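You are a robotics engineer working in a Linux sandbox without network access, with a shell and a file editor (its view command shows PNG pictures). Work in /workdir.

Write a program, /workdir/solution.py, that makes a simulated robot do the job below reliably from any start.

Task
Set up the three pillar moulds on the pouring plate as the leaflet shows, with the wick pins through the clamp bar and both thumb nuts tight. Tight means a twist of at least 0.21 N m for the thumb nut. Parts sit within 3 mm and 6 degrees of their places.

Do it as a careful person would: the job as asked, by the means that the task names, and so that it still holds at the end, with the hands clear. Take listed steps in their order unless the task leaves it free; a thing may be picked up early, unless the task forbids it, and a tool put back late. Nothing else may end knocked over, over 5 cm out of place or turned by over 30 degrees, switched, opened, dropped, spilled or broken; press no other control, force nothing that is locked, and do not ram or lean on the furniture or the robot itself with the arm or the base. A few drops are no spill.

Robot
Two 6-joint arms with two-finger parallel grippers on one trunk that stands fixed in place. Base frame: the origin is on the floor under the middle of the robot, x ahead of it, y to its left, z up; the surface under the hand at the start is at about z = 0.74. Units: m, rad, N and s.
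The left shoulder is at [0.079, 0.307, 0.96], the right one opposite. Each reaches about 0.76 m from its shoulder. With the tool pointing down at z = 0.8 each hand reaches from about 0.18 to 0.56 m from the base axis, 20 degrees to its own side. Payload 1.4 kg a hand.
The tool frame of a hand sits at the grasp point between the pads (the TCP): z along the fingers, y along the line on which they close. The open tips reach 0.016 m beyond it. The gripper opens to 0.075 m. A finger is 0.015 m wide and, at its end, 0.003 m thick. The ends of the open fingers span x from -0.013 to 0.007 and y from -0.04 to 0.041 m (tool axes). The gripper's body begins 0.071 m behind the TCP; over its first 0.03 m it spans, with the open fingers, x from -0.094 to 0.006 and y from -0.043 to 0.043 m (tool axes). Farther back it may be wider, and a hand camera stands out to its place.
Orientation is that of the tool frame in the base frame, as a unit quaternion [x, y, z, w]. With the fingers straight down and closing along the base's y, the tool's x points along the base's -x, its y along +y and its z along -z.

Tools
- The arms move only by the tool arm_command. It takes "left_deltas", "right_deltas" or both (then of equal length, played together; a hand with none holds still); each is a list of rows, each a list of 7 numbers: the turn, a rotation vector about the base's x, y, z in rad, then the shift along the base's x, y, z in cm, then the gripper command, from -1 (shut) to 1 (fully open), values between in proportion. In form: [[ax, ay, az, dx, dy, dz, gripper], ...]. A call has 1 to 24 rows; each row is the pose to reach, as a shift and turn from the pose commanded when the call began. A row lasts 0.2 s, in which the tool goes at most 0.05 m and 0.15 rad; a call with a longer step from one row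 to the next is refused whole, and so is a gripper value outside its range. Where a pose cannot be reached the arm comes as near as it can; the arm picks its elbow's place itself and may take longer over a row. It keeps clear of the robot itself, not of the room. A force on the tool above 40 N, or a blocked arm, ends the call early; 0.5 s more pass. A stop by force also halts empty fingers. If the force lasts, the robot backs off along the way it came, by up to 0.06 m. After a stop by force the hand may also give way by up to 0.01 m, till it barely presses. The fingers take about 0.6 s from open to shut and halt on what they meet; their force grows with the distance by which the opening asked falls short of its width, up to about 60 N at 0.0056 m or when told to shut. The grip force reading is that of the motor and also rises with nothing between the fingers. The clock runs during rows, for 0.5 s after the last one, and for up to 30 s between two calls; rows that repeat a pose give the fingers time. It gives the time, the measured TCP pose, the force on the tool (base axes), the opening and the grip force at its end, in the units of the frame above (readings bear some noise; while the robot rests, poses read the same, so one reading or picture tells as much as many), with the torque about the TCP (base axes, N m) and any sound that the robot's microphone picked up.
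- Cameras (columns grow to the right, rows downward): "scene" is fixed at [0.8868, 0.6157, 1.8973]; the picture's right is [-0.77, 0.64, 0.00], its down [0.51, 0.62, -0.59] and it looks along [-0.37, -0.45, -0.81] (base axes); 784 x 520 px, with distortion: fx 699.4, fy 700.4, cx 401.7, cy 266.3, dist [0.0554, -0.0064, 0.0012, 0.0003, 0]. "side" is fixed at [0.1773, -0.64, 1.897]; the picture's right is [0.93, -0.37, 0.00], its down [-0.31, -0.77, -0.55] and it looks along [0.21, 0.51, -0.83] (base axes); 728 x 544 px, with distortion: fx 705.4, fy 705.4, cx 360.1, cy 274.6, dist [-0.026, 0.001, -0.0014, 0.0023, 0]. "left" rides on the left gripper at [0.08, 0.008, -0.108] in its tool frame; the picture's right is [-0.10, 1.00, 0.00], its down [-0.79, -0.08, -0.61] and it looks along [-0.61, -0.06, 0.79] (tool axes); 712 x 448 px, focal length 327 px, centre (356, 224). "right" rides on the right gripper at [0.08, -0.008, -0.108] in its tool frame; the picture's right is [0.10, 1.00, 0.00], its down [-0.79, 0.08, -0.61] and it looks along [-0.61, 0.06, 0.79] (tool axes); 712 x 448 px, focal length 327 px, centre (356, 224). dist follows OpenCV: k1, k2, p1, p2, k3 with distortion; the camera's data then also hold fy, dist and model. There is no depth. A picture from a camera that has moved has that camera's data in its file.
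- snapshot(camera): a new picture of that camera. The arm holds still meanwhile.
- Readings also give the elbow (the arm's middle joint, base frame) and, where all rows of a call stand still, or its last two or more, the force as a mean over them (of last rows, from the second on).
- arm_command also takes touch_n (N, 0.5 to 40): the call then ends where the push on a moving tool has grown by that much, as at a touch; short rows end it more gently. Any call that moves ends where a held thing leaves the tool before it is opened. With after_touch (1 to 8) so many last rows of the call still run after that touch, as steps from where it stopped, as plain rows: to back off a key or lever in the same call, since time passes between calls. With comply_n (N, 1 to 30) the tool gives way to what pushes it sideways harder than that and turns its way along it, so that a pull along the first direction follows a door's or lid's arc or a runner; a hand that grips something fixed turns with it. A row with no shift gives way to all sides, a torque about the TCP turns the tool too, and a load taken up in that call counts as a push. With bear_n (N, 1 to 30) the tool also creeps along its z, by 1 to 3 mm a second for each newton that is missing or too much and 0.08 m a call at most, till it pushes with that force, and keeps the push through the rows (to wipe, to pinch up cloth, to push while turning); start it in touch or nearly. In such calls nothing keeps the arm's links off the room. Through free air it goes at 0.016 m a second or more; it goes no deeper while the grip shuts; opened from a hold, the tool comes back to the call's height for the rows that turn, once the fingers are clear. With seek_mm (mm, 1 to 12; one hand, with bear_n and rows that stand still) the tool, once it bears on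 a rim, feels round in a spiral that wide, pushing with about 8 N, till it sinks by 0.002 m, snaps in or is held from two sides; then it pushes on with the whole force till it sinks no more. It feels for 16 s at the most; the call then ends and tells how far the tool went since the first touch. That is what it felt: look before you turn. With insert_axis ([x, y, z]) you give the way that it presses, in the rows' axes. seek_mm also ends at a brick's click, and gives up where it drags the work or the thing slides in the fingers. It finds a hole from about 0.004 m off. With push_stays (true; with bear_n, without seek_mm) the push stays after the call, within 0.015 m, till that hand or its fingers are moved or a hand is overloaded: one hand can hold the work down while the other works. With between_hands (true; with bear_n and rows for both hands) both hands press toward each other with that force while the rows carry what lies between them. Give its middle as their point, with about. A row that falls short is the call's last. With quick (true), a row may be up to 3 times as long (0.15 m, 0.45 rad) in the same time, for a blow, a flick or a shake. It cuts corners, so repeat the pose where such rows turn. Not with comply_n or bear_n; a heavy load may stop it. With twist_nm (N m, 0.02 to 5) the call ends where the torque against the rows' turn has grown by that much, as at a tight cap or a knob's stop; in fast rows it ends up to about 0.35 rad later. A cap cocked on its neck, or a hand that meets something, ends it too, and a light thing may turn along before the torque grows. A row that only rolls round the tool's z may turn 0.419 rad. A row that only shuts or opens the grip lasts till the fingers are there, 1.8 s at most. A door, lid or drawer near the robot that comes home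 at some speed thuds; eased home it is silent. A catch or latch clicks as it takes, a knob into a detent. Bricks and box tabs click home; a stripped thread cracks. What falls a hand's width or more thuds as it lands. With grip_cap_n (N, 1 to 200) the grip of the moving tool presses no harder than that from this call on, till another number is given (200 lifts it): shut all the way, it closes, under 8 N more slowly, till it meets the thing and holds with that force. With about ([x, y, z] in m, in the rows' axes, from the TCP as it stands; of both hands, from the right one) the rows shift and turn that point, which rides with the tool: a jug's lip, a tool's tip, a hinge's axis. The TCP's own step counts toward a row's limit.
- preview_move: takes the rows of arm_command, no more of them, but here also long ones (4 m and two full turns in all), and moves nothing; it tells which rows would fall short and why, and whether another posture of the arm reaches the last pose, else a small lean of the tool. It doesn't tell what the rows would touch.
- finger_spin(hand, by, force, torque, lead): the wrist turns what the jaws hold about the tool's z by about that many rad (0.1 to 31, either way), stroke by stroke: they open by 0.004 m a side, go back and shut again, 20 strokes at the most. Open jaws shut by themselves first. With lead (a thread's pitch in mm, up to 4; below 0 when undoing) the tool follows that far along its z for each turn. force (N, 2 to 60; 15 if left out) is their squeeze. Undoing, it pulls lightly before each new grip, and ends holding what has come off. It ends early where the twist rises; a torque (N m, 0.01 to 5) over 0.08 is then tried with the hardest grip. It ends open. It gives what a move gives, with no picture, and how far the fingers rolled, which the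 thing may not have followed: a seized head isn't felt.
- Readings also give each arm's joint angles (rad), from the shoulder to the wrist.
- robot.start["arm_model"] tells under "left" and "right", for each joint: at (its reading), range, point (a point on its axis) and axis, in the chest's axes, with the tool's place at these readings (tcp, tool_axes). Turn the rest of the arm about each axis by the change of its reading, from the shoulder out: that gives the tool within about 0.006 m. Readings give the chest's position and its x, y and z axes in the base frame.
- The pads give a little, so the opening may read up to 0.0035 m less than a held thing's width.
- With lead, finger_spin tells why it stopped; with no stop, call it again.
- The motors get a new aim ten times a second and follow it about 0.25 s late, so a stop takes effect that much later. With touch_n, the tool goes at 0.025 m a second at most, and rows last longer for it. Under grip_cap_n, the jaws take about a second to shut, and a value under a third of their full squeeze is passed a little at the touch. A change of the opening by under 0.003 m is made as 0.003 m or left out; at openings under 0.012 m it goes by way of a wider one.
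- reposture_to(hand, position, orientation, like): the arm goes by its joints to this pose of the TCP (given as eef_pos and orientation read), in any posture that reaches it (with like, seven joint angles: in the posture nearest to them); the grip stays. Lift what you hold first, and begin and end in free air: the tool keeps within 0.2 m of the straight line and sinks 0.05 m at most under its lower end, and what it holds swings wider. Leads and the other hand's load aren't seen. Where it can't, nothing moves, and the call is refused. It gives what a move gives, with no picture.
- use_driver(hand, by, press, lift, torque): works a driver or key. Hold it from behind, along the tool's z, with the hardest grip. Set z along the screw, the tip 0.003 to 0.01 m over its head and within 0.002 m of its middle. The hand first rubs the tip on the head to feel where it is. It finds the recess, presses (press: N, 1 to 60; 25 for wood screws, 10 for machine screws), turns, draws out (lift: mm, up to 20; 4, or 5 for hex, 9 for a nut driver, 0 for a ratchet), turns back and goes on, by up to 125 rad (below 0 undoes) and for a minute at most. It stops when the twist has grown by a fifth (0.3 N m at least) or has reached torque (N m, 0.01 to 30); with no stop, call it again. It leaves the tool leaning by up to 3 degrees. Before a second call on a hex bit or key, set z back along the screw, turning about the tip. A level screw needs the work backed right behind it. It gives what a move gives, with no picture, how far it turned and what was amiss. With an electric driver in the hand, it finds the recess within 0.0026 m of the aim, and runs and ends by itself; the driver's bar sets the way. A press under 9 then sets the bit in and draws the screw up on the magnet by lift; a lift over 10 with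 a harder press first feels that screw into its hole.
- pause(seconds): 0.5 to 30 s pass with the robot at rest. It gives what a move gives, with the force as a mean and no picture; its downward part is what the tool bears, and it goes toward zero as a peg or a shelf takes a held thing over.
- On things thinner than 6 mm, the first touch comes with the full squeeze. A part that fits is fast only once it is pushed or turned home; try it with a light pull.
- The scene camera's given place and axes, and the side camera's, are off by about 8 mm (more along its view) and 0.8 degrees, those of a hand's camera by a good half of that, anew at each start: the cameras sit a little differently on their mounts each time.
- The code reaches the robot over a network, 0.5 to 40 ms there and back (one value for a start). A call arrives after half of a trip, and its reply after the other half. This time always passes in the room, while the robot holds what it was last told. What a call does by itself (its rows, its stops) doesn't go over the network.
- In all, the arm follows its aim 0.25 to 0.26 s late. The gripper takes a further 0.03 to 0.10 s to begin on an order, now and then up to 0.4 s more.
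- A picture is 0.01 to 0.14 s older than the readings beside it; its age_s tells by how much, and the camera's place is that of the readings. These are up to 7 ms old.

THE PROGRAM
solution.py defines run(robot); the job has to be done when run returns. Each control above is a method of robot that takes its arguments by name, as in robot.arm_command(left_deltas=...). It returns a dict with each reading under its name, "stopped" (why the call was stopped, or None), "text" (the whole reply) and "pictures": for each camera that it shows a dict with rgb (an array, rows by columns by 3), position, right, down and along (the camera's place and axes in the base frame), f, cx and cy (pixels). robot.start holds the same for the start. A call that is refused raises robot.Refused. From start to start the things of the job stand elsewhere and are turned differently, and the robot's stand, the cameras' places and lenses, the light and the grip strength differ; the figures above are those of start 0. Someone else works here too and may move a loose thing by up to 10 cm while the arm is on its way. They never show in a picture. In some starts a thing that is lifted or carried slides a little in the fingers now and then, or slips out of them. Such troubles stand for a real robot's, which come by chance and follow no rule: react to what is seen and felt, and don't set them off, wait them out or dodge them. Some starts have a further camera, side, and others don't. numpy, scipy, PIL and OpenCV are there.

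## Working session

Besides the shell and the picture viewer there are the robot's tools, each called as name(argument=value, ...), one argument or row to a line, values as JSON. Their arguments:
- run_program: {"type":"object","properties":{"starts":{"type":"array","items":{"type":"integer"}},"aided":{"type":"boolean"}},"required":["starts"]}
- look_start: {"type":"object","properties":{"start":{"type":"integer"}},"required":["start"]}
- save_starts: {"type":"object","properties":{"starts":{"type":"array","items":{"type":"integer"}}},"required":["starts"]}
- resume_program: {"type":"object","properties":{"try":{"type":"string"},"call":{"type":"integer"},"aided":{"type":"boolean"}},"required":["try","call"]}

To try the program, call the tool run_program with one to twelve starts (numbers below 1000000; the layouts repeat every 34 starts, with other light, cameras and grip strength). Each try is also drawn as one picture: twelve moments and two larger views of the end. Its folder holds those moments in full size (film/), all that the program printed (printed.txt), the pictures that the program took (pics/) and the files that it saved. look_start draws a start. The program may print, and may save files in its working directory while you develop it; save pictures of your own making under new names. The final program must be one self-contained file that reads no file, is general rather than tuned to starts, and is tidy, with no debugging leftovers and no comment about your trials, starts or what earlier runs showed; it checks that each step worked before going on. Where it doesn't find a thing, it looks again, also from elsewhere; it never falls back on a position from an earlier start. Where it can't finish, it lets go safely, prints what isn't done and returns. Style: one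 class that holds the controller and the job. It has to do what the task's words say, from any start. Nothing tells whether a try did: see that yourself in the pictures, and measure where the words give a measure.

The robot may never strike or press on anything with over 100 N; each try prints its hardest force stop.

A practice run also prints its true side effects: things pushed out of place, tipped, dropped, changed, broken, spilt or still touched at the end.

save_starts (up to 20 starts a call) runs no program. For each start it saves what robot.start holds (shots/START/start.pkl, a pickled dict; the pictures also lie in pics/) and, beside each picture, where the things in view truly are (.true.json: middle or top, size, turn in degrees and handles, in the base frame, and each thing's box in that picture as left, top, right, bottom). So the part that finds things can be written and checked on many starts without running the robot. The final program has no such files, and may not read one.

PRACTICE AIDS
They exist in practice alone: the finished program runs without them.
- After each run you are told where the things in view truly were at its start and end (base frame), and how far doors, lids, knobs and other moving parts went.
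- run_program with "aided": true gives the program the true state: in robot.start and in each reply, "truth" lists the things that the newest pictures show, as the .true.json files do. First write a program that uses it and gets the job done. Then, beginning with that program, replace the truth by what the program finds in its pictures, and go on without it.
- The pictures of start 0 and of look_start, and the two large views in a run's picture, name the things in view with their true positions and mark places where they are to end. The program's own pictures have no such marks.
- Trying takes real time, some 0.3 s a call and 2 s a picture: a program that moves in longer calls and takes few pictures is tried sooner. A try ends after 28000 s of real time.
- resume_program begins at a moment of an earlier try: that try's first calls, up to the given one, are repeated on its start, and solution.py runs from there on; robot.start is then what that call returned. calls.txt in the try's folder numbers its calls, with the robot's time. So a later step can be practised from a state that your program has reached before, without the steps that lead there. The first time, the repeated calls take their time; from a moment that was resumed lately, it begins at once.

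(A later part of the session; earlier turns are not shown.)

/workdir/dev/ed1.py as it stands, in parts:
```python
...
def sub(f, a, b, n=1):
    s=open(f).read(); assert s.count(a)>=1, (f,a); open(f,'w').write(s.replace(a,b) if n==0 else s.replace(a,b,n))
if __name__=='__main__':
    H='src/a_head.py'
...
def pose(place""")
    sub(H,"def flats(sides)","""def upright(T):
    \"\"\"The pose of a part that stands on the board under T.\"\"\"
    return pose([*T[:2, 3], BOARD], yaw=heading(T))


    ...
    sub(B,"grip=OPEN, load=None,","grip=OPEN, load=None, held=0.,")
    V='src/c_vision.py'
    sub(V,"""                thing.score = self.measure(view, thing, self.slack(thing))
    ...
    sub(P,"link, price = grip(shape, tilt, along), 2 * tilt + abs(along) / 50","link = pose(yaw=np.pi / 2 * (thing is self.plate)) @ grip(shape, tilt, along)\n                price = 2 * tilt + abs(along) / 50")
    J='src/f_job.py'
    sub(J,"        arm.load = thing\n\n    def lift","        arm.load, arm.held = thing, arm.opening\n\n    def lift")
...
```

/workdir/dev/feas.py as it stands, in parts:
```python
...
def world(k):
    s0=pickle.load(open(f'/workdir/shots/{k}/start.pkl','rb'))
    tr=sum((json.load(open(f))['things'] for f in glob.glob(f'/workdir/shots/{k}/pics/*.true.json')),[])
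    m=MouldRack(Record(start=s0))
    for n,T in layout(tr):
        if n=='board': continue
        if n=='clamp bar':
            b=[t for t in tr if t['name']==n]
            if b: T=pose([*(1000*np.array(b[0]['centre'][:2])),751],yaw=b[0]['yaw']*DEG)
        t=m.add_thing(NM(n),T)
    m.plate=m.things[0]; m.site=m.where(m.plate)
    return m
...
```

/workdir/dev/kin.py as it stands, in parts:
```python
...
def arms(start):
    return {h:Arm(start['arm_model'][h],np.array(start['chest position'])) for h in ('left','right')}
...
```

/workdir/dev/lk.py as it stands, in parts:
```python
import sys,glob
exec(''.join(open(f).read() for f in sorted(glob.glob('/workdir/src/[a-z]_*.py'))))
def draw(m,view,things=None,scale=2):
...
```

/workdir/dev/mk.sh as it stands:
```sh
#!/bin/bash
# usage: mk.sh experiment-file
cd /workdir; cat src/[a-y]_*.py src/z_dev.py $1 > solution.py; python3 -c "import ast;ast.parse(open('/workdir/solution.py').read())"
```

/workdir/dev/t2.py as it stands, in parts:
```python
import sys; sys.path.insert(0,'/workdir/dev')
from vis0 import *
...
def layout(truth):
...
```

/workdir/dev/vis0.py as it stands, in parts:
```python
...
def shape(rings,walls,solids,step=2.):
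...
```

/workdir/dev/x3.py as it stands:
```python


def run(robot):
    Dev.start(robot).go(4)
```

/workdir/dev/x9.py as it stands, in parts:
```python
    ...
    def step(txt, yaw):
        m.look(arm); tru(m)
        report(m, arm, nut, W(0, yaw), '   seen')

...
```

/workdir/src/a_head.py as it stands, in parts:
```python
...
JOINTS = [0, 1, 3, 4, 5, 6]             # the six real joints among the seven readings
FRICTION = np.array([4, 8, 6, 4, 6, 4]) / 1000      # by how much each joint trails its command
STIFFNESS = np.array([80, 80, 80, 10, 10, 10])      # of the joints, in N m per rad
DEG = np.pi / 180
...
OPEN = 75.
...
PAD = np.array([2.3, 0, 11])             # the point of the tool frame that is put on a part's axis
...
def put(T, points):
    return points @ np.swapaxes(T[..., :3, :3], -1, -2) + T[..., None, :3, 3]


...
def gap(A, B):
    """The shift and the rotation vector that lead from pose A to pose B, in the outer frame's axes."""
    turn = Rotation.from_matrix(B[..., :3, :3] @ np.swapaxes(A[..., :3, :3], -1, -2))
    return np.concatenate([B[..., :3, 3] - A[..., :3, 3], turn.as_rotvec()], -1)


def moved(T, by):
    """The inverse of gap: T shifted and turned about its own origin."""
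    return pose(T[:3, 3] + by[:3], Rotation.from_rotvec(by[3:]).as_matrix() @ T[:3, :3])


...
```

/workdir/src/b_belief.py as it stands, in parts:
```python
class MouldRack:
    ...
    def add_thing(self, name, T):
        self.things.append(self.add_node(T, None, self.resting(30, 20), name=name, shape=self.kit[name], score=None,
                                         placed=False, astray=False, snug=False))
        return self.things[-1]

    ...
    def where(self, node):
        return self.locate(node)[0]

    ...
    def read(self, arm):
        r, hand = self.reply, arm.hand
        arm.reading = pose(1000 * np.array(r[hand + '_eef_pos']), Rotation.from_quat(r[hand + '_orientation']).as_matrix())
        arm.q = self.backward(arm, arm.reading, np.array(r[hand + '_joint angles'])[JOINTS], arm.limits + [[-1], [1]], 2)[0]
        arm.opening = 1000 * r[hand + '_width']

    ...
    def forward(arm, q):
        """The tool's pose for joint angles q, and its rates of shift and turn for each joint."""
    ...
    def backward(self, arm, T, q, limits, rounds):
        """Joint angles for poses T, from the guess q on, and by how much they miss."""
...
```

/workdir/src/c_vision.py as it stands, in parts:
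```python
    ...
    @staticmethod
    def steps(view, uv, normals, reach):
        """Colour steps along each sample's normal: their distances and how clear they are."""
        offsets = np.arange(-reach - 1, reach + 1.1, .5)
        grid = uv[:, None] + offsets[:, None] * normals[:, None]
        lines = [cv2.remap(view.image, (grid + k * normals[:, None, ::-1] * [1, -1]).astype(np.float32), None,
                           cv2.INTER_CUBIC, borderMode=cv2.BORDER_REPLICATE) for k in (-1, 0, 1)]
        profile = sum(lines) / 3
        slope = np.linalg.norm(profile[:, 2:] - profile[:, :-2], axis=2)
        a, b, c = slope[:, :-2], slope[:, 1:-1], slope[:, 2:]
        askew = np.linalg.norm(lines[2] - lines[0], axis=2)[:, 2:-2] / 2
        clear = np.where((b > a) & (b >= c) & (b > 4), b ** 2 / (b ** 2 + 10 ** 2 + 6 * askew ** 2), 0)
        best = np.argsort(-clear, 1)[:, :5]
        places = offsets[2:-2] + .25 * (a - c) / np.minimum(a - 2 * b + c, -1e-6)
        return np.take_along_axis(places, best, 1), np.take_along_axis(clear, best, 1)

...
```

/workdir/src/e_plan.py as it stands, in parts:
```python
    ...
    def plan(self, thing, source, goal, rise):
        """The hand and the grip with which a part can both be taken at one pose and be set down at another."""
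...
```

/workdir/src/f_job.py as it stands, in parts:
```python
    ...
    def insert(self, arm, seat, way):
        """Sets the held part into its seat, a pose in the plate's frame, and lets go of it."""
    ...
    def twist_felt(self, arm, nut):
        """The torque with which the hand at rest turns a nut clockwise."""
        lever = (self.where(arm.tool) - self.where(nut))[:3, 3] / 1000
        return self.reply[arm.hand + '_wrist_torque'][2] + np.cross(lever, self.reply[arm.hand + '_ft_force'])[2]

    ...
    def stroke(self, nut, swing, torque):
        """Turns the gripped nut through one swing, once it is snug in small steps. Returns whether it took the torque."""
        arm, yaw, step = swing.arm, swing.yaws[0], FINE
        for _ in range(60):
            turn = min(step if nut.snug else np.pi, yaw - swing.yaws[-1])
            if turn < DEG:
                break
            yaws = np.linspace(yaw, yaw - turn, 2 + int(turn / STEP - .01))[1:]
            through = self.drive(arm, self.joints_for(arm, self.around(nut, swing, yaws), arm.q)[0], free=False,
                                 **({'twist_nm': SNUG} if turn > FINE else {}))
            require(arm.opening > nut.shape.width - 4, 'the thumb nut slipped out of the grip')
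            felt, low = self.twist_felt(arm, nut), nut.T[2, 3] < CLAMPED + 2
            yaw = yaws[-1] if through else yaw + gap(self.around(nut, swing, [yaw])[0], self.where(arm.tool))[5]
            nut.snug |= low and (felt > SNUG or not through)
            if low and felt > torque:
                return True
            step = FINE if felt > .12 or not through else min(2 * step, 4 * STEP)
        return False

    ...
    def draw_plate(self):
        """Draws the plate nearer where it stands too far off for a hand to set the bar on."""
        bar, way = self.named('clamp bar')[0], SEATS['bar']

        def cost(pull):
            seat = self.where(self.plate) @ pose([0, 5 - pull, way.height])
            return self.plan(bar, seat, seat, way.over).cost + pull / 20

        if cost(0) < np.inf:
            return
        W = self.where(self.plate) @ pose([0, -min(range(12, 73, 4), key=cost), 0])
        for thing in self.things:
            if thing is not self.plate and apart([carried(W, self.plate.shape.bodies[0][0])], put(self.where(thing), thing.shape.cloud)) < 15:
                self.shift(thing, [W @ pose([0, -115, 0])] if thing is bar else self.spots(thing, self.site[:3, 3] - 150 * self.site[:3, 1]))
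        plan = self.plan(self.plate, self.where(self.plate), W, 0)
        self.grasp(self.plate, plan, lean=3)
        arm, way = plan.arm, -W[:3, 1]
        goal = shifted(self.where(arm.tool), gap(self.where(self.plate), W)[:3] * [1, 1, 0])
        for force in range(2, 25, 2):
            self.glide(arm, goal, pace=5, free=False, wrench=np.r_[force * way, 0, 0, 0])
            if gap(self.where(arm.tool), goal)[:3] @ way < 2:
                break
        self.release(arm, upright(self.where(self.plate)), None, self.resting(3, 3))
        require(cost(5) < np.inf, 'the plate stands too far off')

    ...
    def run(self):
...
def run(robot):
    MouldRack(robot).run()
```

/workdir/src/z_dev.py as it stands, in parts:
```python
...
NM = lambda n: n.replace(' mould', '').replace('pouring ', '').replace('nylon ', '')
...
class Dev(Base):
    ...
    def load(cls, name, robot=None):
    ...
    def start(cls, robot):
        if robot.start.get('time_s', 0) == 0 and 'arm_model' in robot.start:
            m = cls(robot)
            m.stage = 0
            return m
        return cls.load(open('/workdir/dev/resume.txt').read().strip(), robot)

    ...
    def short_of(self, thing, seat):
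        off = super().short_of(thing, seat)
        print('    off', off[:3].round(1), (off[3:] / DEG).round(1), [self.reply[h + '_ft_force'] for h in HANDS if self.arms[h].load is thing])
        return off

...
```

run_program(
  starts=[23,5,0],
  aided=true,
)

```text
start 23: the program crashed; ended at 0 s after 0 calls; force stops 0; side effects: none; picture: runs/029_start23/film.png
truly, at the start (base frame, m): pouring plate middle [0.565, 0.295, 0.822], turned -92.0 degrees; hexagon seal middle [0.511, 0.526, 0.761], turned -92.0 degrees; wick pin middle [0.614, 0.613, 0.805], turned -92.0 degrees; hexagon mould tube middle [0.398, 0.069, 0.793], turned -92.0 degrees; round seal middle [0.411, 0.529, 0.761], turned -92.0 degrees; wick pin middle [0.514, 0.616, 0.805], turned -92.0 degrees; round mould tube middle [0.598, 0.063, 0.793], turned -92.0 degrees; square seal middle [0.611, 0.523, 0.761], turned -92.0 degrees; wick pin middle [0.414, 0.619, 0.805], turned -92.0 degrees; square mould tube middle [0.498, 0.066, 0.793], turned -92.0 degrees; clamp bar middle [0.441, 0.269, 0.757], turned -73.0 degrees; nylon collar middle [0.395, -0.021, 0.755], turned -92.0 degrees; nylon collar middle [0.46, -0.023, 0.755], turned -92.0 degrees; thumb nut middle [0.53, -0.025, 0.758], turned -92.0 degrees; thumb nut middle [0.6, -0.027, 0.758], turned -92.0 degrees; pillar mould work board middle [0.505, 0.296, 0.745], turned -92.0 degrees
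truly, at the end (base frame, m): pouring plate middle [0.565, 0.295, 0.822], turned -92.0 degrees; hexagon seal middle [0.511, 0.526, 0.761], turned -92.0 degrees; wick pin middle [0.614, 0.613, 0.805], turned -92.0 degrees; hexagon mould tube middle [0.398, 0.069, 0.793], turned -92.0 degrees; round seal middle [0.411, 0.529, 0.761], turned -92.0 degrees; wick pin middle [0.514, 0.616, 0.805], turned -92.0 degrees; round mould tube middle [0.598, 0.063, 0.793], turned -92.0 degrees; square seal middle [0.611, 0.523, 0.761], turned -92.0 degrees; wick pin middle [0.414, 0.619, 0.805], turned -92.0 degrees; square mould tube middle [0.498, 0.066, 0.793], turned -92.0 degrees; clamp bar middle [0.441, 0.269, 0.757], turned -73.0 degrees; nylon collar middle [0.395, -0.021, 0.755], turned -92.0 degrees; nylon collar middle [0.46, -0.023, 0.755], turned -92.0 degrees; thumb nut middle [0.53, -0.025, 0.758], turned -92.0 degrees; thumb nut middle [0.6, -0.027, 0.758], turned -92.0 degrees; pillar mould work board middle [0.505, 0.296, 0.745], turned -92.0 degrees
STEP 0 parts found
 TROUBLE 0 0.0 TypeError('MouldRack.steps() takes 1 positional argument but 5 were given')
   truth [('plate', [0.565, 0.295, 0.822], 0), ('hexagon seal', [0.511, 0.526, 0.761], 0), ('wick pin', [0.614, 0.613, 0.805], 0), ('hexagon tube', [0.398, 0.069, 0.793], 0), ('round seal', [0.411, 0.529, 0.761], 0), ('wick pin', [0.514, 0.616, 0.805], 0), ('round tube', [0.598, 0.063, 0.793], 0), ('square seal', [0.611, 0.523, 0.761], 0), ('wick pin', [0.414, 0.619, 0.805], 0), ('square tube', [0.498, 0.066, 0.793], 0), ('clamp bar', [0.441, 0.269, 0.757], 0), ('collar', [0.395, -0.021, 0.755], 0), ('collar', [0.46, -0.023, 0.755], 0), ('thumb nut', [0.53, -0.025, 0.758], 0), ('thumb nut', [0.6, -0.027, 0.758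], 0), ('pillar work board', [0.505, 0.296, 0.745], 0)]
Traceback (most recent call last):
  File "solution.py", line 1504, in run
    Dev.start(robot).go(4)
    ~~~~~~~~~~~~~~~~~~~^^^
  File "solution.py", line 1495, in go
    trouble = self.attempt(step)
  File "solution.py", line 1489, in attempt
    return super().attempt(logged)
           ~~~~~~~~~~~~~~~^^^^^^^^
  File "solution.py", line 1313, in attempt
    return step()
  File "solution.py", line 1483, in logged
    return step()
  File "solution.py", line 1226, in survey
    arm.mounted = arm.mounted or self.see_fingers(self.view(arm, self.robot.start['pictures'][arm.hand]))
                                 ~~~~~~~~~~~~~~~~^^^^^^^^^^^^^^^^^^^^^^^^^^^^^^^^^^^^^^^^^^^^^^^^^^^^^^^^
  File "solution.py", line 592, in see_fingers
    found = self.hunt(view, partial(self.outline, view, view.hand, []), T, G @ self.P @ G.T)
  File "solution.py", line 573, in hunt
    return max((self.fit(view, trace, T, S, x) for x in starts), key=lambda f: f.score)
  File "solution.py", line 573, in <genexpr>
    return max((self.fit(view, trace, T, S, x) for x in starts), key=lambda f: f.score)
                ~~~~~~~~^^^^^^^^^^^^^^^^^^^^^^
  File "solution.py", line 530, in fit
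    places, clear = self.steps(view, start, edge.normals, int(3 * widths[0]))
                    ~~~~~~~~~~^^^^^^^^^^^^^^^^^^^^^^^^^^^^^^^^^^^^^^^^^^^^^^^
TypeError: MouldRack.steps() takes 1 positional argument but 5 were given

start 5: the program crashed; ended at 0 s after 0 calls; force stops 0; side effects: none; picture: runs/029_start5/film.png
truly, at the start (base frame, m): pouring plate middle [0.56, 0.183, 0.822], turned -91.0 degrees; hexagon seal middle [0.503, 0.413, 0.761], turned -91.0 degrees; wick pin middle [0.604, 0.502, 0.805], turned -91.0 degrees; hexagon mould tube middle [0.397, -0.045, 0.793], turned -91.0 degrees; round seal middle [0.403, 0.415, 0.761], turned -91.0 degrees; wick pin middle [0.504, 0.503, 0.805], turned -91.0 degrees; round mould tube middle [0.597, -0.048, 0.793], turned -91.0 degrees; square seal middle [0.603, 0.412, 0.761], turned -91.0 degrees; wick pin middle [0.404, 0.505, 0.805], turned -91.0 degrees; square mould tube middle [0.497, -0.047, 0.793], turned -91.0 degrees; clamp bar middle [0.41, 0.185, 0.757], turned -91.0 degrees; nylon collar middle [0.395, -0.135, 0.755], turned -91.0 degrees; nylon collar middle [0.46, -0.136, 0.755], turned -91.0 degrees; thumb nut middle [0.53, -0.137, 0.758], turned -91.0 degrees; thumb nut middle [0.6, -0.138, 0.758], turned -91.0 degrees; pillar mould work board middle [0.5, 0.183, 0.745], turned -91.0 degrees
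truly, at the end (base frame, m): pouring plate middle [0.56, 0.183, 0.822], turned -91.0 degrees; hexagon seal middle [0.503, 0.413, 0.761], turned -91.0 degrees; wick pin middle [0.604, 0.502, 0.805], turned -91.0 degrees; hexagon mould tube middle [0.397, -0.045, 0.793], turned -91.0 degrees; round seal middle [0.403, 0.415, 0.761], turned -91.0 degrees; wick pin middle [0.504, 0.503, 0.805], turned -91.0 degrees; round mould tube middle [0.597, -0.048, 0.793], turned -91.0 degrees; square seal middle [0.603, 0.412, 0.761], turned -91.0 degrees; wick pin middle [0.404, 0.505, 0.805], turned -91.0 degrees; square mould tube middle [0.497, -0.047, 0.793], turned -91.0 degrees; clamp bar middle [0.41, 0.185, 0.757], turned -91.0 degrees; nylon collar middle [0.395, -0.135, 0.755], turned -91.0 degrees; nylon collar middle [0.46, -0.136, 0.755], turned -91.0 degrees; thumb nut middle [0.53, -0.137, 0.758], turned -91.0 degrees; thumb nut middle [0.6, -0.138, 0.758], turned -91.0 degrees; pillar mould work board middle [0.5, 0.183, 0.745], turned -91.0 degrees
STEP 0 parts found
 TROUBLE 0 0.0 TypeError('MouldRack.steps() takes 1 positional argument but 5 were given')
   truth [('plate', [0.56, 0.183, 0.822], 0), ('hexagon seal', [0.503, 0.413, 0.761], 0), ('wick pin', [0.604, 0.502, 0.805], 0), ('hexagon tube', [0.397, -0.045, 0.793], 0), ('round seal', [0.403, 0.415, 0.761], 0), ('wick pin', [0.504, 0.503, 0.805], 0), ('round tube', [0.597, -0.048, 0.793], 0), ('square seal', [0.603, 0.412, 0.761], 0), ('wick pin', [0.404, 0.505, 0.805], 0), ('square tube', [0.497, -0.047, 0.793], 0), ('clamp bar', [0.41, 0.185, 0.757], 0), ('collar', [0.395, -0.135, 0.755], 0), ('collar', [0.46, -0.136, 0.755], 0), ('thumb nut', [0.53, -0.137, 0.758], 0), ('thumb nut', [0.6, -0.138, 0.758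], 0), ('pillar work board', [0.5, 0.183, 0.745], 0)]
Traceback (most recent call last):
  File "solution.py", line 1504, in run
    Dev.start(robot).go(4)
    ~~~~~~~~~~~~~~~~~~~^^^
  File "solution.py", line 1495, in go
    trouble = self.attempt(step)
  File "solution.py", line 1489, in attempt
    return super().attempt(logged)
           ~~~~~~~~~~~~~~~^^^^^^^^
  File "solution.py", line 1313, in attempt
    return step()
  File "solution.py", line 1483, in logged
    return step()
  File "solution.py", line 1226, in survey
    arm.mounted = arm.mounted or self.see_fingers(self.view(arm, self.robot.start['pictures'][arm.hand]))
                                 ~~~~~~~~~~~~~~~~^^^^^^^^^^^^^^^^^^^^^^^^^^^^^^^^^^^^^^^^^^^^^^^^^^^^^^^^
  File "solution.py", line 592, in see_fingers
    found = self.hunt(view, partial(self.outline, view, view.hand, []), T, G @ self.P @ G.T)
  File "solution.py", line 573, in hunt
    return max((self.fit(view, trace, T, S, x) for x in starts), key=lambda f: f.score)
  File "solution.py", line 573, in <genexpr>
    return max((self.fit(view, trace, T, S, x) for x in starts), key=lambda f: f.score)
                ~~~~~~~~^^^^^^^^^^^^^^^^^^^^^^
  File "solution.py", line 530, in fit
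    places, clear = self.steps(view, start, edge.normals, int(3 * widths[0]))
                    ~~~~~~~~~~^^^^^^^^^^^^^^^^^^^^^^^^^^^^^^^^^^^^^^^^^^^^^^^
TypeError: MouldRack.steps() takes 1 positional argument but 5 were given

start 0: the program crashed; ended at 0 s after 0 calls; force stops 0; side effects: none; picture: runs/029_start0/film.png
truly, at the start (base frame, m): pouring plate middle [0.514, 0.046, 0.822], turned -89.0 degrees; hexagon seal middle [0.45, 0.274, 0.761], turned -89.0 degrees; wick pin middle [0.548, 0.366, 0.805], turned -89.0 degrees; hexagon mould tube middle [0.359, -0.187, 0.793], turned -89.0 degrees; round seal middle [0.35, 0.272, 0.761], turned -89.0 degrees; wick pin middle [0.448, 0.364, 0.805], turned -89.0 degrees; round mould tube middle [0.559, -0.184, 0.793], turned -89.0 degrees; square seal middle [0.55, 0.276, 0.761], turned -89.0 degrees; wick pin middle [0.348, 0.362, 0.805], turned -89.0 degrees; square mould tube middle [0.459, -0.186, 0.793], turned -89.0 degrees; clamp bar middle [0.371, 0.065, 0.757], turned -98.0 degrees; nylon collar middle [0.36, -0.277, 0.755], turned -89.0 degrees; nylon collar middle [0.425, -0.276, 0.755], turned -89.0 degrees; thumb nut middle [0.495, -0.275, 0.758], turned -89.0 degrees; thumb nut middle [0.565, -0.274, 0.758], turned -89.0 degrees; pillar mould work board middle [0.454, 0.044, 0.745], turned -89.0 degrees
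truly, at the end (base frame, m): pouring plate middle [0.514, 0.046, 0.822], turned -89.0 degrees; hexagon seal middle [0.45, 0.274, 0.761], turned -89.0 degrees; wick pin middle [0.548, 0.366, 0.805], turned -89.0 degrees; hexagon mould tube middle [0.359, -0.187, 0.793], turned -89.0 degrees; round seal middle [0.35, 0.272, 0.761], turned -89.0 degrees; wick pin middle [0.448, 0.364, 0.805], turned -89.0 degrees; round mould tube middle [0.559, -0.184, 0.793], turned -89.0 degrees; square seal middle [0.55, 0.276, 0.761], turned -89.0 degrees; wick pin middle [0.348, 0.362, 0.805], turned -89.0 degrees; square mould tube middle [0.459, -0.186, 0.793], turned -89.0 degrees; clamp bar middle [0.371, 0.065, 0.757], turned -98.0 degrees; nylon collar middle [0.36, -0.277, 0.755], turned -89.0 degrees; nylon collar middle [0.425, -0.276, 0.755], turned -89.0 degrees; thumb nut middle [0.495, -0.275, 0.758], turned -89.0 degrees; thumb nut middle [0.565, -0.274, 0.758], turned -89.0 degrees; pillar mould work board middle [0.454, 0.044, 0.745], turned -89.0 degrees
STEP 0 parts found
 TROUBLE 0 0.0 TypeError('MouldRack.steps() takes 1 positional argument but 5 were given')
   truth [('plate', [0.514, 0.046, 0.822], 0), ('hexagon seal', [0.45, 0.274, 0.761], 0), ('wick pin', [0.548, 0.366, 0.805], 0), ('hexagon tube', [0.359, -0.187, 0.793], 0), ('round seal', [0.35, 0.272, 0.761], 0), ('wick pin', [0.448, 0.364, 0.805], 0), ('round tube', [0.559, -0.184, 0.793], 0), ('square seal', [0.55, 0.276, 0.761], 0), ('wick pin', [0.348, 0.362, 0.805], 0), ('square tube', [0.459, -0.186, 0.793], 0), ('clamp bar', [0.371, 0.065, 0.757], 0), ('collar', [0.36, -0.277, 0.755], 0), ('collar', [0.425, -0.276, 0.755], 0), ('thumb nut', [0.495, -0.275, 0.758], 0), ('thumb nut', [0.565, -0.274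, 0.758], 0), ('pillar work board', [0.454, 0.044, 0.745], 0)]
Traceback (most recent call last):
  File "solution.py", line 1504, in run
    Dev.start(robot).go(4)
    ~~~~~~~~~~~~~~~~~~~^^^
  File "solution.py", line 1495, in go
    trouble = self.attempt(step)
  File "solution.py", line 1489, in attempt
    return super().attempt(logged)
           ~~~~~~~~~~~~~~~^^^^^^^^
  File "solution.py", line 1313, in attempt
    return step()
  File "solution.py", line 1483, in logged
    return step()
  File "solution.py", line 1226, in survey
    arm.mounted = arm.mounted or self.see_fingers(self.view(arm, self.robot.start['pictures'][arm.hand]))
                                 ~~~~~~~~~~~~~~~~^^^^^^^^^^^^^^^^^^^^^^^^^^^^^^^^^^^^^^^^^^^^^^^^^^^^^^^^
  File "solution.py", line 592, in see_fingers
    found = self.hunt(view, partial(self.outline, view, view.hand, []), T, G @ self.P @ G.T)
  File "solution.py", line 573, in hunt
    return max((self.fit(view, trace, T, S, x) for x in starts), key=lambda f: f.score)
  File "solution.py", line 573, in <genexpr>
    return max((self.fit(view, trace, T, S, x) for x in starts), key=lambda f: f.score)
                ~~~~~~~~^^^^^^^^^^^^^^^^^^^^^^
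  File "solution.py", line 530, in fit
    places, clear = self.steps(view, start, edge.normals, int(3 * widths[0]))
                    ~~~~~~~~~~^^^^^^^^^^^^^^^^^^^^^^^^^^^^^^^^^^^^^^^^^^^^^^^
TypeError: MouldRack.steps() takes 1 positional argument but 5 were given
```

```bash
cd /workdir; ls runs | tail -4
```

```text
028_start21
029_start0
029_start23
029_start5
```

```bash
cd /workdir; python3 - <<'EOF'
import sys; sys.path.insert(0,'dev')
from ed1 import sub
sub('src/c_vision.py','def steps(view','def ridges(view'); sub('src/c_vision.py','self.steps(view','self.ridges(view')
EOF
cat > dev/fake.py <<'EOF'
"""Offline smoke test: perfect kinematics, no pictures."""
import sys,json,glob; sys.path.insert(0,'/workdir/dev')
from t2 import layout
exec(''.join(open(f).read() for f in sorted(glob.glob('/workdir/src/[a-z]_*.py'))))
import collections,inspect
names=collections.Counter(l.split('def ')[1].split('(')[0] for f in sorted(glob.glob('/workdir/src/[b-y]_*.py')) for l in open(f) if l.startswith('    def '))
assert max(names.values())==1,names.most_common(2)
FRICTION*=0; STIFFNESS=STIFFNESS*1e9
class Robot:
    class Refused(Exception): pass
    def __init__(s,start): s.start=start; s.r={k:v for k,v in start.items() if k!='pictures'}; s.r['stopped']=None; s.n=0; s.low=99
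    def arm_command(s,left_deltas=None,right_deltas=None,**o):
        m=s.m; hand='left' if left_deltas else 'right'; arm=m.arms[hand]; rows=np.array(left_deltas or right_deltas)
        assert len(rows)<=24 and np.abs(rows[:,6]).max()<=1
        P=np.array([moved(arm.aim,np.r_[10*r[3:6],r[:3]]) for r in rows]); st=gap(np.r_[[arm.aim],P[:-1]],P); k=3 if o.get('quick') else 1
        assert np.linalg.norm(st[:,:3],axis=1).max()<=50*k and np.linalg.norm(st[:,3:],axis=1).max()<=.15*k
        q=arm.q
        for T in P: q,miss=m.backward(arm,T,q,arm.limits,8)
        r=s.r=dict(s.r); T=m.forward(arm,q)[0]
        r[hand+'_eef_pos']=T[:3,3]/1000; r[hand+'_orientation']=Rotation.from_matrix(T[:3,:3]).as_quat(); j=np.zeros(7); j[JOINTS]=q; r[hand+'_joint angles']=j
        w=(rows[-1,6]+1)/2*OPEN; r[hand+'_wrist_torque']=[0,0,0]; r[hand+'_ft_force']=[0,0,0]
        if w<1:
            p=put(T,PAD[None])[0]; t=arm.load or min(m.things,key=lambda t:np.linalg.norm(m.where(t)[:3,3]+[0,0,t.shape.tips+4]-p)); w=t.shape.width-.5
            if t.placed and t.name=='thumb nut':
                t.T[2,3]+=gap(arm.reading,T)[5]*1.25/2/np.pi; r[hand+'_wrist_torque']=[0,0,max(0,(130.2-t.T[2,3])*2)]
                if 'twist_nm' in o and t.T[2,3]<130.1: t.T[2,3]=130.1; r['stopped']='the torque grew'
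                else: r['stopped']=None
        else: r['stopped']=None
        r[hand+'_width']=w/1000; r['time_s']=round(r['time_s']+.2*len(rows)+.5,1); s.n+=1
        return r
class Fake(Base):
    def look(s,arm):
        for t in s.things: t.score=.7
        return Record(aligned=True)
    def survey(s): pass
    def grasp(s,t,p,**k):
        s.log.append(f"{t.name[0]}{t.name.split()[-1][0]}{p.arm.hand[0].upper()}{np.arccos(-p.link[2,2])/DEG:.0f}" if p.cost<np.inf else 'INF'); super().grasp(t,p,**k)
    def swing(s,p):
        w=super().swing(p); s.log.append(f"~{w.arm.hand[0].upper()}{np.arccos(-w.link[2,2])/DEG:.0f}/{np.ptp(w.yaws)/DEG:.0f}"); return w
    def attempt(s,step):
        def logged():
            try: return step()
            except RuntimeError as e: s.log.append(f'<<{e}>>'); raise
        return super().attempt(logged)
def world(k,cls=Fake):
    s0=pickle.load(open(f'/workdir/shots/{k}/start.pkl','rb'))
    tr=sum((json.load(open(f))['things'] for f in glob.glob(f'/workdir/shots/{k}/pics/*.true.json')),[])
    r=Robot(s0); m=r.m=cls(r); m.log=[]
    for n,T in layout(tr):
        if n=='board': continue
        if n=='clamp bar':
            b=[t for t in tr if t['name']==n]
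            if b: T=pose([*(1000*np.array(b[0]['centre'][:2])),751],yaw=b[0]['yaw']*DEG)
        t=m.add_thing(NM(n),T)
    m.plate=m.things[0]; m.site=m.where(m.plate)
    return m
if __name__=='__main__':
  for k in [int(a) for a in sys.argv[1:]] or range(34):
    m=world(k); t0=time.time(); m.run()
    print(k,m.site[:2,3].round(),'pull',round(np.linalg.norm((m.site-m.where(m.plate))[:2,3])),'calls',m.robot.n,'t',m.reply['time_s'],'cpu',round(time.time()-t0),' '.join(m.log),flush=True)
EOF
python3 dev/fake.py 23 5 0
```

```text
Traceback (most recent call last):
  File "/workdir/dev/fake.py", line 59, in <module>
    m=world(k); t0=time.time(); m.run()
                                ~~~~~^^
  File "<string>", line 1328, in run
  File "/workdir/dev/fake.py", line 44, in attempt
    return super().attempt(logged)
           ~~~~~~~~~~~~~~~^^^^^^^^
  File "<string>", line 1313, in attempt
  File "/workdir/dev/fake.py", line 42, in logged
    try: return step()
                ~~~~^^
  File "<string>", line 1254, in draw_plate
  File "<string>", line 1236, in cost
AttributeError: 'numpy.ndarray' object has no attribute 'height'
```

```bash
cd /workdir; python3 - <<'EOF'
import sys; sys.path.insert(0,'dev')
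from ed1 import sub
J='src/f_job.py'
sub(J,"arm, way = plan.arm, -W[:3, 1]","arm, toward = plan.arm, -W[:3, 1]")
sub(J,"np.r_[force * way, 0, 0, 0]","np.r_[force * toward, 0, 0, 0]")
sub(J,"[:3] @ way < 2","[:3] @ toward < 2")
EOF
python3 dev/fake.py 23 5 0
```

```text
23 [565. 294.] pull 60 calls 332 t 622.4 cpu 28 cbL0 ppL10 hsL50 rsL0 ssL30 wpL20 wpL10 wpL40 htL10 rtL30 stL20 cbL0 ccL20 ccL20 tnL30 tnL40 ~L10/150 ~L10/150 ~L10/150 ~L10/150 ~L10/150
5 [560. 183.] pull 48 calls 333 t 609.3 cpu 24 ppL10 hsL0 rsL0 ssL20 wpL10 wpL30 wpL20 htL10 rtL40 stL30 cbL20 ccL30 ccL20 tnL40 tnR30 ~L10/150 ~L30/120 ~L10/150 ~L30/120 ~L10/150
0 [514.  45.] pull 0 calls 331 t 632.5 cpu 18 hsL50 rsL20 ssL30 wpL10 wpL20 wpL30 htL40 rtR40 stR30 cbL30 ccL50 ccR20 tnR50 tnR20 ~L10/150 ~R30/120 ~L10/150 ~R30/120 ~L10/150
```

```bash
cd /workdir; dev/mk.sh dev/x3.py; (sleep 60; top -b -n 1 | head -20 > /tmp/top.txt; python3 dev/fake.py > /tmp/fake_all.txt 2>&1) > /dev/null 2>&1 &
```

```text
(no output)
```

run_program(
  starts=[23,5,0],
  aided=true,
)

```text
start 23: the program ran to its end; ended at 322 s after 197 calls; force stops 0; side effects: none; picture: runs/030_start23/film.png
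truly, at the start (base frame, m): pouring plate middle [0.565, 0.295, 0.822], turned -92.0 degrees; hexagon seal middle [0.511, 0.526, 0.761], turned -92.0 degrees; wick pin middle [0.614, 0.613, 0.805], turned -92.0 degrees; hexagon mould tube middle [0.398, 0.069, 0.793], turned -92.0 degrees; round seal middle [0.411, 0.529, 0.761], turned -92.0 degrees; wick pin middle [0.514, 0.616, 0.805], turned -92.0 degrees; round mould tube middle [0.598, 0.063, 0.793], turned -92.0 degrees; square seal middle [0.611, 0.523, 0.761], turned -92.0 degrees; wick pin middle [0.414, 0.619, 0.805], turned -92.0 degrees; square mould tube middle [0.498, 0.066, 0.793], turned -92.0 degrees; clamp bar middle [0.441, 0.269, 0.757], turned -73.0 degrees; nylon collar middle [0.395, -0.021, 0.755], turned -92.0 degrees; nylon collar middle [0.46, -0.023, 0.755], turned -92.0 degrees; thumb nut middle [0.53, -0.025, 0.758], turned -92.0 degrees; thumb nut middle [0.6, -0.027, 0.758], turned -92.0 degrees; pillar mould work board middle [0.505, 0.296, 0.745], turned -92.0 degrees
truly, at the end (base frame, m): pouring plate middle [0.509, 0.295, 0.822], turned -91.0 degrees; hexagon seal middle [0.51, 0.373, 0.773], turned -91.0 degrees; wick pin middle [0.614, 0.613, 0.805], turned -92.0 degrees; hexagon mould tube middle [0.398, 0.069, 0.793], turned -92.0 degrees; round seal middle [0.508, 0.296, 0.773], turned -71.0 degrees; wick pin middle [0.514, 0.616, 0.805], turned -92.0 degrees; round mould tube middle [0.598, 0.063, 0.793], turned -92.0 degrees; square seal middle [0.62, 0.509, 0.761], turned -102.0 degrees; wick pin middle [0.414, 0.619, 0.805], turned -92.0 degrees; square mould tube middle [0.498, 0.066, 0.793], turned -92.0 degrees; clamp bar middle [0.396, 0.3, 0.757],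 turned 88.0 degrees; nylon collar middle [0.395, -0.021, 0.755], turned -92.0 degrees; nylon collar middle [0.46, -0.023, 0.755], turned -92.0 degrees; thumb nut middle [0.53, -0.025, 0.758], turned -92.0 degrees; thumb nut middle [0.6, -0.027, 0.758], turned -92.0 degrees; pillar mould work board middle [0.505, 0.296, 0.745], turned -92.0 degrees
 0), ('thumb nut', [0.6, -0.027, 0.758], 0), ('pillar work board', [0.505, 0.296, 0.745], 0)]
  look 172 left t=284.9 [-1.4  0.1 -0.2] [-0. -0.  0.] ppl0.69 wpi0.71 wpi0.71 0.1 
  finds [('square seal', 0.7, [617.0, 519.0]), ('square seal', 0.7, [617.0, 519.0])] 46
 grasp square seal 2.2 left 40
  look 174 left t=291.0 [ 0.1 -0.6  1. ] [ 0.1 -0.   0. ] ppl0.58 wpi0.68 sse0.70 0.1 
  look 176 left t=292.5 [-0.1  0.7 -0.7] [-0. -0. -0.] wpi0.68 sse0.65 0.3 
  settle False 14 [[-2.6, -1.5, -11.6]] sag [ 16.  26. -60.  60.   9.  10.] fr [ 4.  5. 12.  8.  5.  3.]
 TROUBLE 190 303.6 RuntimeError('the hand does not get round the square seal')
   truth [('plate', [0.509, 0.295, 0.822], 0), ('hexagon seal', [0.51, 0.373, 0.773], 0), ('wick pin', [0.614, 0.613, 0.805], 0), ('hexagon tube', [0.398, 0.069, 0.793], 0), ('round seal', [0.508, 0.296, 0.773], 1), ('wick pin', [0.514, 0.616, 0.805], 0), ('round tube', [0.598, 0.063, 0.793], 0), ('square seal', [0.626, 0.514, 0.761], 0), ('wick pin', [0.414, 0.619, 0.805], 0), ('square tube', [0.498, 0.066, 0.793], 0), ('clamp bar', [0.396, 0.3, 0.757], 0), ('collar', [0.395, -0.021, 0.755], 0), ('collar', [0.46, -0.023, 0.755], 0), ('thumb nut', [0.53, -0.025, 0.758], 0), ('thumb nut', [0.6, -0.027, 0.758], 0), ('pillar work board', [0.505, 0.296, 0.745], 0)]
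 grasp square seal 2.2 left 40
  look 193 left t=310.7 [-0.2 -0.3  0.4] [-0.   0.1 -0. ] ppl0.56 wpi0.70 sse0.39 0.2 
  FORGET square seal [617. 519. 751.] 0.39429364393932476
 TROUBLE 193 310.7 RuntimeError('the square seal is not where it was')
   truth [('plate', [0.509, 0.295, 0.822], 0), ('hexagon seal', [0.51, 0.373, 0.773], 0), ('wick pin', [0.614, 0.613, 0.805], 0), ('hexagon tube', [0.398, 0.069, 0.793], 0), ('round seal', [0.508, 0.296, 0.773], 1), ('wick pin', [0.514, 0.616, 0.805], 0), ('round tube', [0.598, 0.063, 0.793], 0), ('square seal', [0.62, 0.509, 0.761], 0), ('wick pin', [0.414, 0.619, 0.805], 0), ('square tube', [0.498, 0.066, 0.793], 0), ('clamp bar', [0.396, 0.3, 0.757], 0), ('collar', [0.395, -0.021, 0.755], 0), ('collar', [0.46, -0.023, 0.755], 0), ('thumb nut', [0.53, -0.025, 0.758], 0), ('thumb nut', [0.6, -0.027, 0.758], 0), ('pillar work board', [0.505, 0.296, 0.745], 0)]
FAILED square seal at the square pocket the square seal is not where it was
  look 195 left t=315.7 [-0.3 -0.3 -0.1] [ 0.1 -0.1  0.1] ppl0.71 wpi0.72 wpi0.70 0.1 
  finds [('square seal', 0.7, [611.0, 513.0]), ('square seal', 0.69, [611.0, 513.0])] 50
let go None 321.8

start 5: the program ran to its end; ended at 129 s after 52 calls; force stops 0; side effects: none; picture: runs/030_start5/film.png
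truly, at the start (base frame, m): pouring plate middle [0.56, 0.183, 0.822], turned -91.0 degrees; hexagon seal middle [0.503, 0.413, 0.761], turned -91.0 degrees; wick pin middle [0.604, 0.502, 0.805], turned -91.0 degrees; hexagon mould tube middle [0.397, -0.045, 0.793], turned -91.0 degrees; round seal middle [0.403, 0.415, 0.761], turned -91.0 degrees; wick pin middle [0.504, 0.503, 0.805], turned -91.0 degrees; round mould tube middle [0.597, -0.048, 0.793], turned -91.0 degrees; square seal middle [0.603, 0.412, 0.761], turned -91.0 degrees; wick pin middle [0.404, 0.505, 0.805], turned -91.0 degrees; square mould tube middle [0.497, -0.047, 0.793], turned -91.0 degrees; clamp bar middle [0.41, 0.185, 0.757], turned -91.0 degrees; nylon collar middle [0.395, -0.135, 0.755], turned -91.0 degrees; nylon collar middle [0.46, -0.136, 0.755], turned -91.0 degrees; thumb nut middle [0.53, -0.137, 0.758], turned -91.0 degrees; thumb nut middle [0.6, -0.138, 0.758], turned -91.0 degrees; pillar mould work board middle [0.5, 0.183, 0.745], turned -91.0 degrees
truly, at the end (base frame, m): pouring plate middle [0.56, 0.183, 0.822], turned -91.0 degrees; hexagon seal middle [0.503, 0.413, 0.761], turned -91.0 degrees; wick pin middle [0.604, 0.502, 0.805], turned -91.0 degrees; hexagon mould tube middle [0.397, -0.045, 0.793], turned -91.0 degrees; round seal middle [0.403, 0.415, 0.761], turned -91.0 degrees; wick pin middle [0.504, 0.503, 0.805], turned -91.0 degrees; round mould tube middle [0.597, -0.048, 0.793], turned -91.0 degrees; square seal middle [0.603, 0.412, 0.761], turned -91.0 degrees; wick pin middle [0.404, 0.505, 0.805], turned -91.0 degrees; square mould tube middle [0.497, -0.047, 0.793], turned -91.0 degrees; clamp bar middle [0.41, 0.185, 0.757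], turned -91.0 degrees; nylon collar middle [0.395, -0.135, 0.755], turned -91.0 degrees; nylon collar middle [0.46, -0.136, 0.755], turned -91.0 degrees; thumb nut middle [0.53, -0.137, 0.758], turned -91.0 degrees; thumb nut middle [0.6, -0.138, 0.758], turned -91.0 degrees
7, -0.048, 0.793], 0), ('square seal', [0.603, 0.412, 0.761], 0), ('wick pin', [0.404, 0.505, 0.805], 0), ('square tube', [0.497, -0.047, 0.793], 0), ('clamp bar', [0.41, 0.185, 0.757], 0), ('collar', [0.395, -0.135, 0.755], 0), ('collar', [0.46, -0.136, 0.755], 0), ('thumb nut', [0.53, -0.137, 0.758], 0), ('thumb nut', [0.6, -0.138, 0.758], 0), ('pillar work board', [0.5, 0.183, 0.745], 0)]
  look 43 left t=104.9 [ 0.4 -0.1 -0.1] [0.1 0.  0.1] ppl0.57 stu0.66 0.2 
 grasp plate 0.5 left 10
  look 45 left t=111.4 [-0.7 -0.5 -0.3] [-0.2  0.  -0.2] ppl0.48 sse0.63 rtu0.58 0.2 
  FORGET plate [551. 183. 751.] 0.48280510232228996
 TROUBLE 45 111.4 RuntimeError('the plate is not where it was')
   truth [('plate', [0.56, 0.183, 0.822], 0), ('hexagon seal', [0.503, 0.413, 0.761], 0), ('wick pin', [0.604, 0.502, 0.805], 0), ('hexagon tube', [0.397, -0.045, 0.793], 0), ('round seal', [0.403, 0.415, 0.761], 0), ('wick pin', [0.504, 0.503, 0.805], 0), ('round tube', [0.597, -0.048, 0.793], 0), ('square seal', [0.603, 0.412, 0.761], 0), ('wick pin', [0.404, 0.505, 0.805], 0), ('square tube', [0.497, -0.047, 0.793], 0), ('clamp bar', [0.41, 0.185, 0.757], 0), ('collar', [0.395, -0.135, 0.755], 0), ('collar', [0.46, -0.136, 0.755], 0), ('thumb nut', [0.53, -0.137, 0.758], 0), ('thumb nut', [0.6, -0.138, 0.758], 0), ('pillar work board', [0.5, 0.183, 0.745], 0)]
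  look 47 left t=114.0 [0.3 0.2 0.3] [ 0.1 -0.   0.1] ppl0.57 stu0.66 0.2 
 grasp plate 0.5 left 10
  look 49 left t=121.3 [ 0.1 -0.1  0.5] [ 0.  -0.1 -0. ] ppl0.48 sse0.64 rtu0.56 0.2 
  FORGET plate [551. 183. 751.] 0.47941654863155053
 TROUBLE 49 121.3 RuntimeError('the plate is not where it was')
   truth [('plate', [0.56, 0.183, 0.822], 0), ('hexagon seal', [0.503, 0.413, 0.761], 0), ('wick pin', [0.604, 0.502, 0.805], 0), ('hexagon tube', [0.397, -0.045, 0.793], 0), ('round seal', [0.403, 0.415, 0.761], 0), ('wick pin', [0.504, 0.503, 0.805], 0), ('round tube', [0.597, -0.048, 0.793], 0), ('square seal', [0.603, 0.412, 0.761], 0), ('wick pin', [0.404, 0.505, 0.805], 0), ('square tube', [0.497, -0.047, 0.793], 0), ('clamp bar', [0.41, 0.185, 0.757], 0), ('collar', [0.395, -0.135, 0.755], 0), ('collar', [0.46, -0.136, 0.755], 0), ('thumb nut', [0.53, -0.137, 0.758], 0), ('thumb nut', [0.6, -0.138, 0.758], 0), ('pillar work board', [0.5, 0.183, 0.745], 0)]
FAILED plate within reach the plate is not where it was
  look 51 left t=123.9 [ 0.2  0.1 -0.2] [0.  0.1 0. ] ppl0.57 stu0.67 sse0.65 0.2 
let go None 129.1

start 0: the program ran to its end; ended at 176 s after 86 calls; force stops 0; side effects: none; picture: runs/030_start0/film.png
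truly, at the start (base frame, m): pouring plate middle [0.514, 0.046, 0.822], turned -89.0 degrees; hexagon seal middle [0.45, 0.274, 0.761], turned -89.0 degrees; wick pin middle [0.548, 0.366, 0.805], turned -89.0 degrees; hexagon mould tube middle [0.359, -0.187, 0.793], turned -89.0 degrees; round seal middle [0.35, 0.272, 0.761], turned -89.0 degrees; wick pin middle [0.448, 0.364, 0.805], turned -89.0 degrees; round mould tube middle [0.559, -0.184, 0.793], turned -89.0 degrees; square seal middle [0.55, 0.276, 0.761], turned -89.0 degrees; wick pin middle [0.348, 0.362, 0.805], turned -89.0 degrees; square mould tube middle [0.459, -0.186, 0.793], turned -89.0 degrees; clamp bar middle [0.371, 0.065, 0.757], turned -98.0 degrees; nylon collar middle [0.36, -0.277, 0.755], turned -89.0 degrees; nylon collar middle [0.425, -0.276, 0.755], turned -89.0 degrees; thumb nut middle [0.495, -0.275, 0.758], turned -89.0 degrees; thumb nut middle [0.565, -0.274, 0.758], turned -89.0 degrees; pillar mould work board middle [0.454, 0.044, 0.745], turned -89.0 degrees
truly, at the end (base frame, m): pouring plate middle [0.514, 0.046, 0.822], turned -89.0 degrees; hexagon seal middle [0.449, 0.257, 0.761], turned -153.0 degrees; wick pin middle [0.548, 0.366, 0.805], turned -89.0 degrees; hexagon mould tube middle [0.359, -0.187, 0.793], turned -89.0 degrees; round seal middle [0.35, 0.272, 0.761], turned -89.0 degrees; wick pin middle [0.448, 0.364, 0.805], turned -89.0 degrees; round mould tube middle [0.559, -0.184, 0.793], turned -89.0 degrees; square seal middle [0.55, 0.276, 0.761], turned -89.0 degrees; wick pin middle [0.348, 0.362, 0.805], turned -89.0 degrees; square mould tube middle [0.459, -0.186, 0.793], turned -89.0 degrees; clamp bar middle [0.371, 0.065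, 0.757], turned -98.0 degrees; nylon collar middle [0.36, -0.277, 0.755], turned -89.0 degrees; nylon collar middle [0.425, -0.276, 0.755], turned -89.0 degrees; thumb nut middle [0.495, -0.275, 0.758], turned -89.0 degrees; thumb nut middle [0.565, -0.274, 0.758], turned -89.0 degrees; lavender pane middle [0.603, 0.57, 0.807], turned -90.0 degrees
 -0.4 -0.7] [-0.1  0.2 -0.1] ppl0.55 cba0.66 hse0.42 0.3  slid [0. 0. 0.] [0. 0. 0.]
  look 70 left t=139.9 [-0.5  0.2  0.6] [ 0.1 -0.   0.2] ppl0.45 hse0.45 sse0.58 wpi0.64 0.3  slid [0. 0. 0.] [0. 0. 0.]
 TROUBLE 70 139.9 RuntimeError('the plate is not where it was')
   truth [('plate', [0.514, 0.046, 0.822], 0), ('hexagon seal', [0.515, 0.121, 0.794], 1), ('wick pin', [0.548, 0.366, 0.805], 0), ('hexagon tube', [0.359, -0.187, 0.793], 0), ('round seal', [0.35, 0.272, 0.761], 0), ('wick pin', [0.448, 0.364, 0.805], 0), ('round tube', [0.559, -0.184, 0.793], 0), ('square seal', [0.55, 0.276, 0.761], 0), ('wick pin', [0.348, 0.362, 0.805], 0), ('square tube', [0.459, -0.186, 0.793], 0), ('clamp bar', [0.371, 0.065, 0.757], 0), ('collar', [0.36, -0.277, 0.755], 0), ('collar', [0.425, -0.276, 0.755], 0), ('thumb nut', [0.495, -0.275, 0.758], 0), ('thumb nut', [0.565, -0.274, 0.758], 0), ('pillar work board', [0.454, 0.044, 0.745], 0)]
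  look 72 left t=144.8 [-0.  -0.2 -0.7] [-0.   0.1 -0.1] ppl0.56 cba0.67 hse0.41 0.3  slid [0. 0. 0.] [0. 0. 0.]
  look 74 left t=149.5 [-0.5 -0.1  0.6] [ 0.1 -0.1  0.1] ppl0.46 hse0.46 sse0.59 wpi0.62 0.4  slid [0. 0. 0.] [0. 0. 0.]
 TROUBLE 74 149.5 RuntimeError('the plate is not where it was')
   truth [('plate', [0.514, 0.046, 0.822], 0), ('hexagon seal', [0.514, 0.119, 0.796], 1), ('wick pin', [0.548, 0.366, 0.805], 0), ('hexagon tube', [0.359, -0.187, 0.793], 0), ('round seal', [0.35, 0.272, 0.761], 0), ('wick pin', [0.448, 0.364, 0.805], 0), ('round tube', [0.559, -0.184, 0.793], 0), ('square seal', [0.55, 0.276, 0.761], 0), ('wick pin', [0.348, 0.362, 0.805], 0), ('square tube', [0.459, -0.186, 0.793], 0), ('clamp bar', [0.371, 0.065, 0.757], 0), ('collar', [0.36, -0.277, 0.755], 0), ('collar', [0.425, -0.276, 0.755], 0), ('thumb nut', [0.495, -0.275, 0.758], 0), ('thumb nut', [0.565, -0.274, 0.758], 0), ('pillar work board', [0.454, 0.044, 0.745], 0)]
FAILED hexagon seal at the hexagon pocket the plate is not where it was
  look 76 left t=154.4 [-0.3 -0.1 -0.5] [-0.1  0.2 -0.1] ppl0.56 cba0.66 hse0.42 0.3  slid [0. 0. 0.] [0. 0. 0.]
  look 78 left t=161.0 [-0.9 -0.8  0.6] [ 0.  -0.3  0.5] ppl0.62 cba0.71 hse0.46 wpi0.67 rse0.61 sse0.58 wpi0.63 0.6  slid [0. 0. 0.] [0. 0. 0.]
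  look 84 left t=168.9 [-0.1  0.3 -0. ] [-0.1  0.   0. ] ppl0.61 cba0.71 hse0.57 wpi0.63 wpi0.38 rse0.59 sse0.53 wpi0.53 0.4 
   cmp hexagon seal [448.6 253.1 761.5] [-0.4 -3.9  0.5] -33.2 -153.0 tilt 0 rel [-212.2  -60.9   10. ]
let go None 175.8
```

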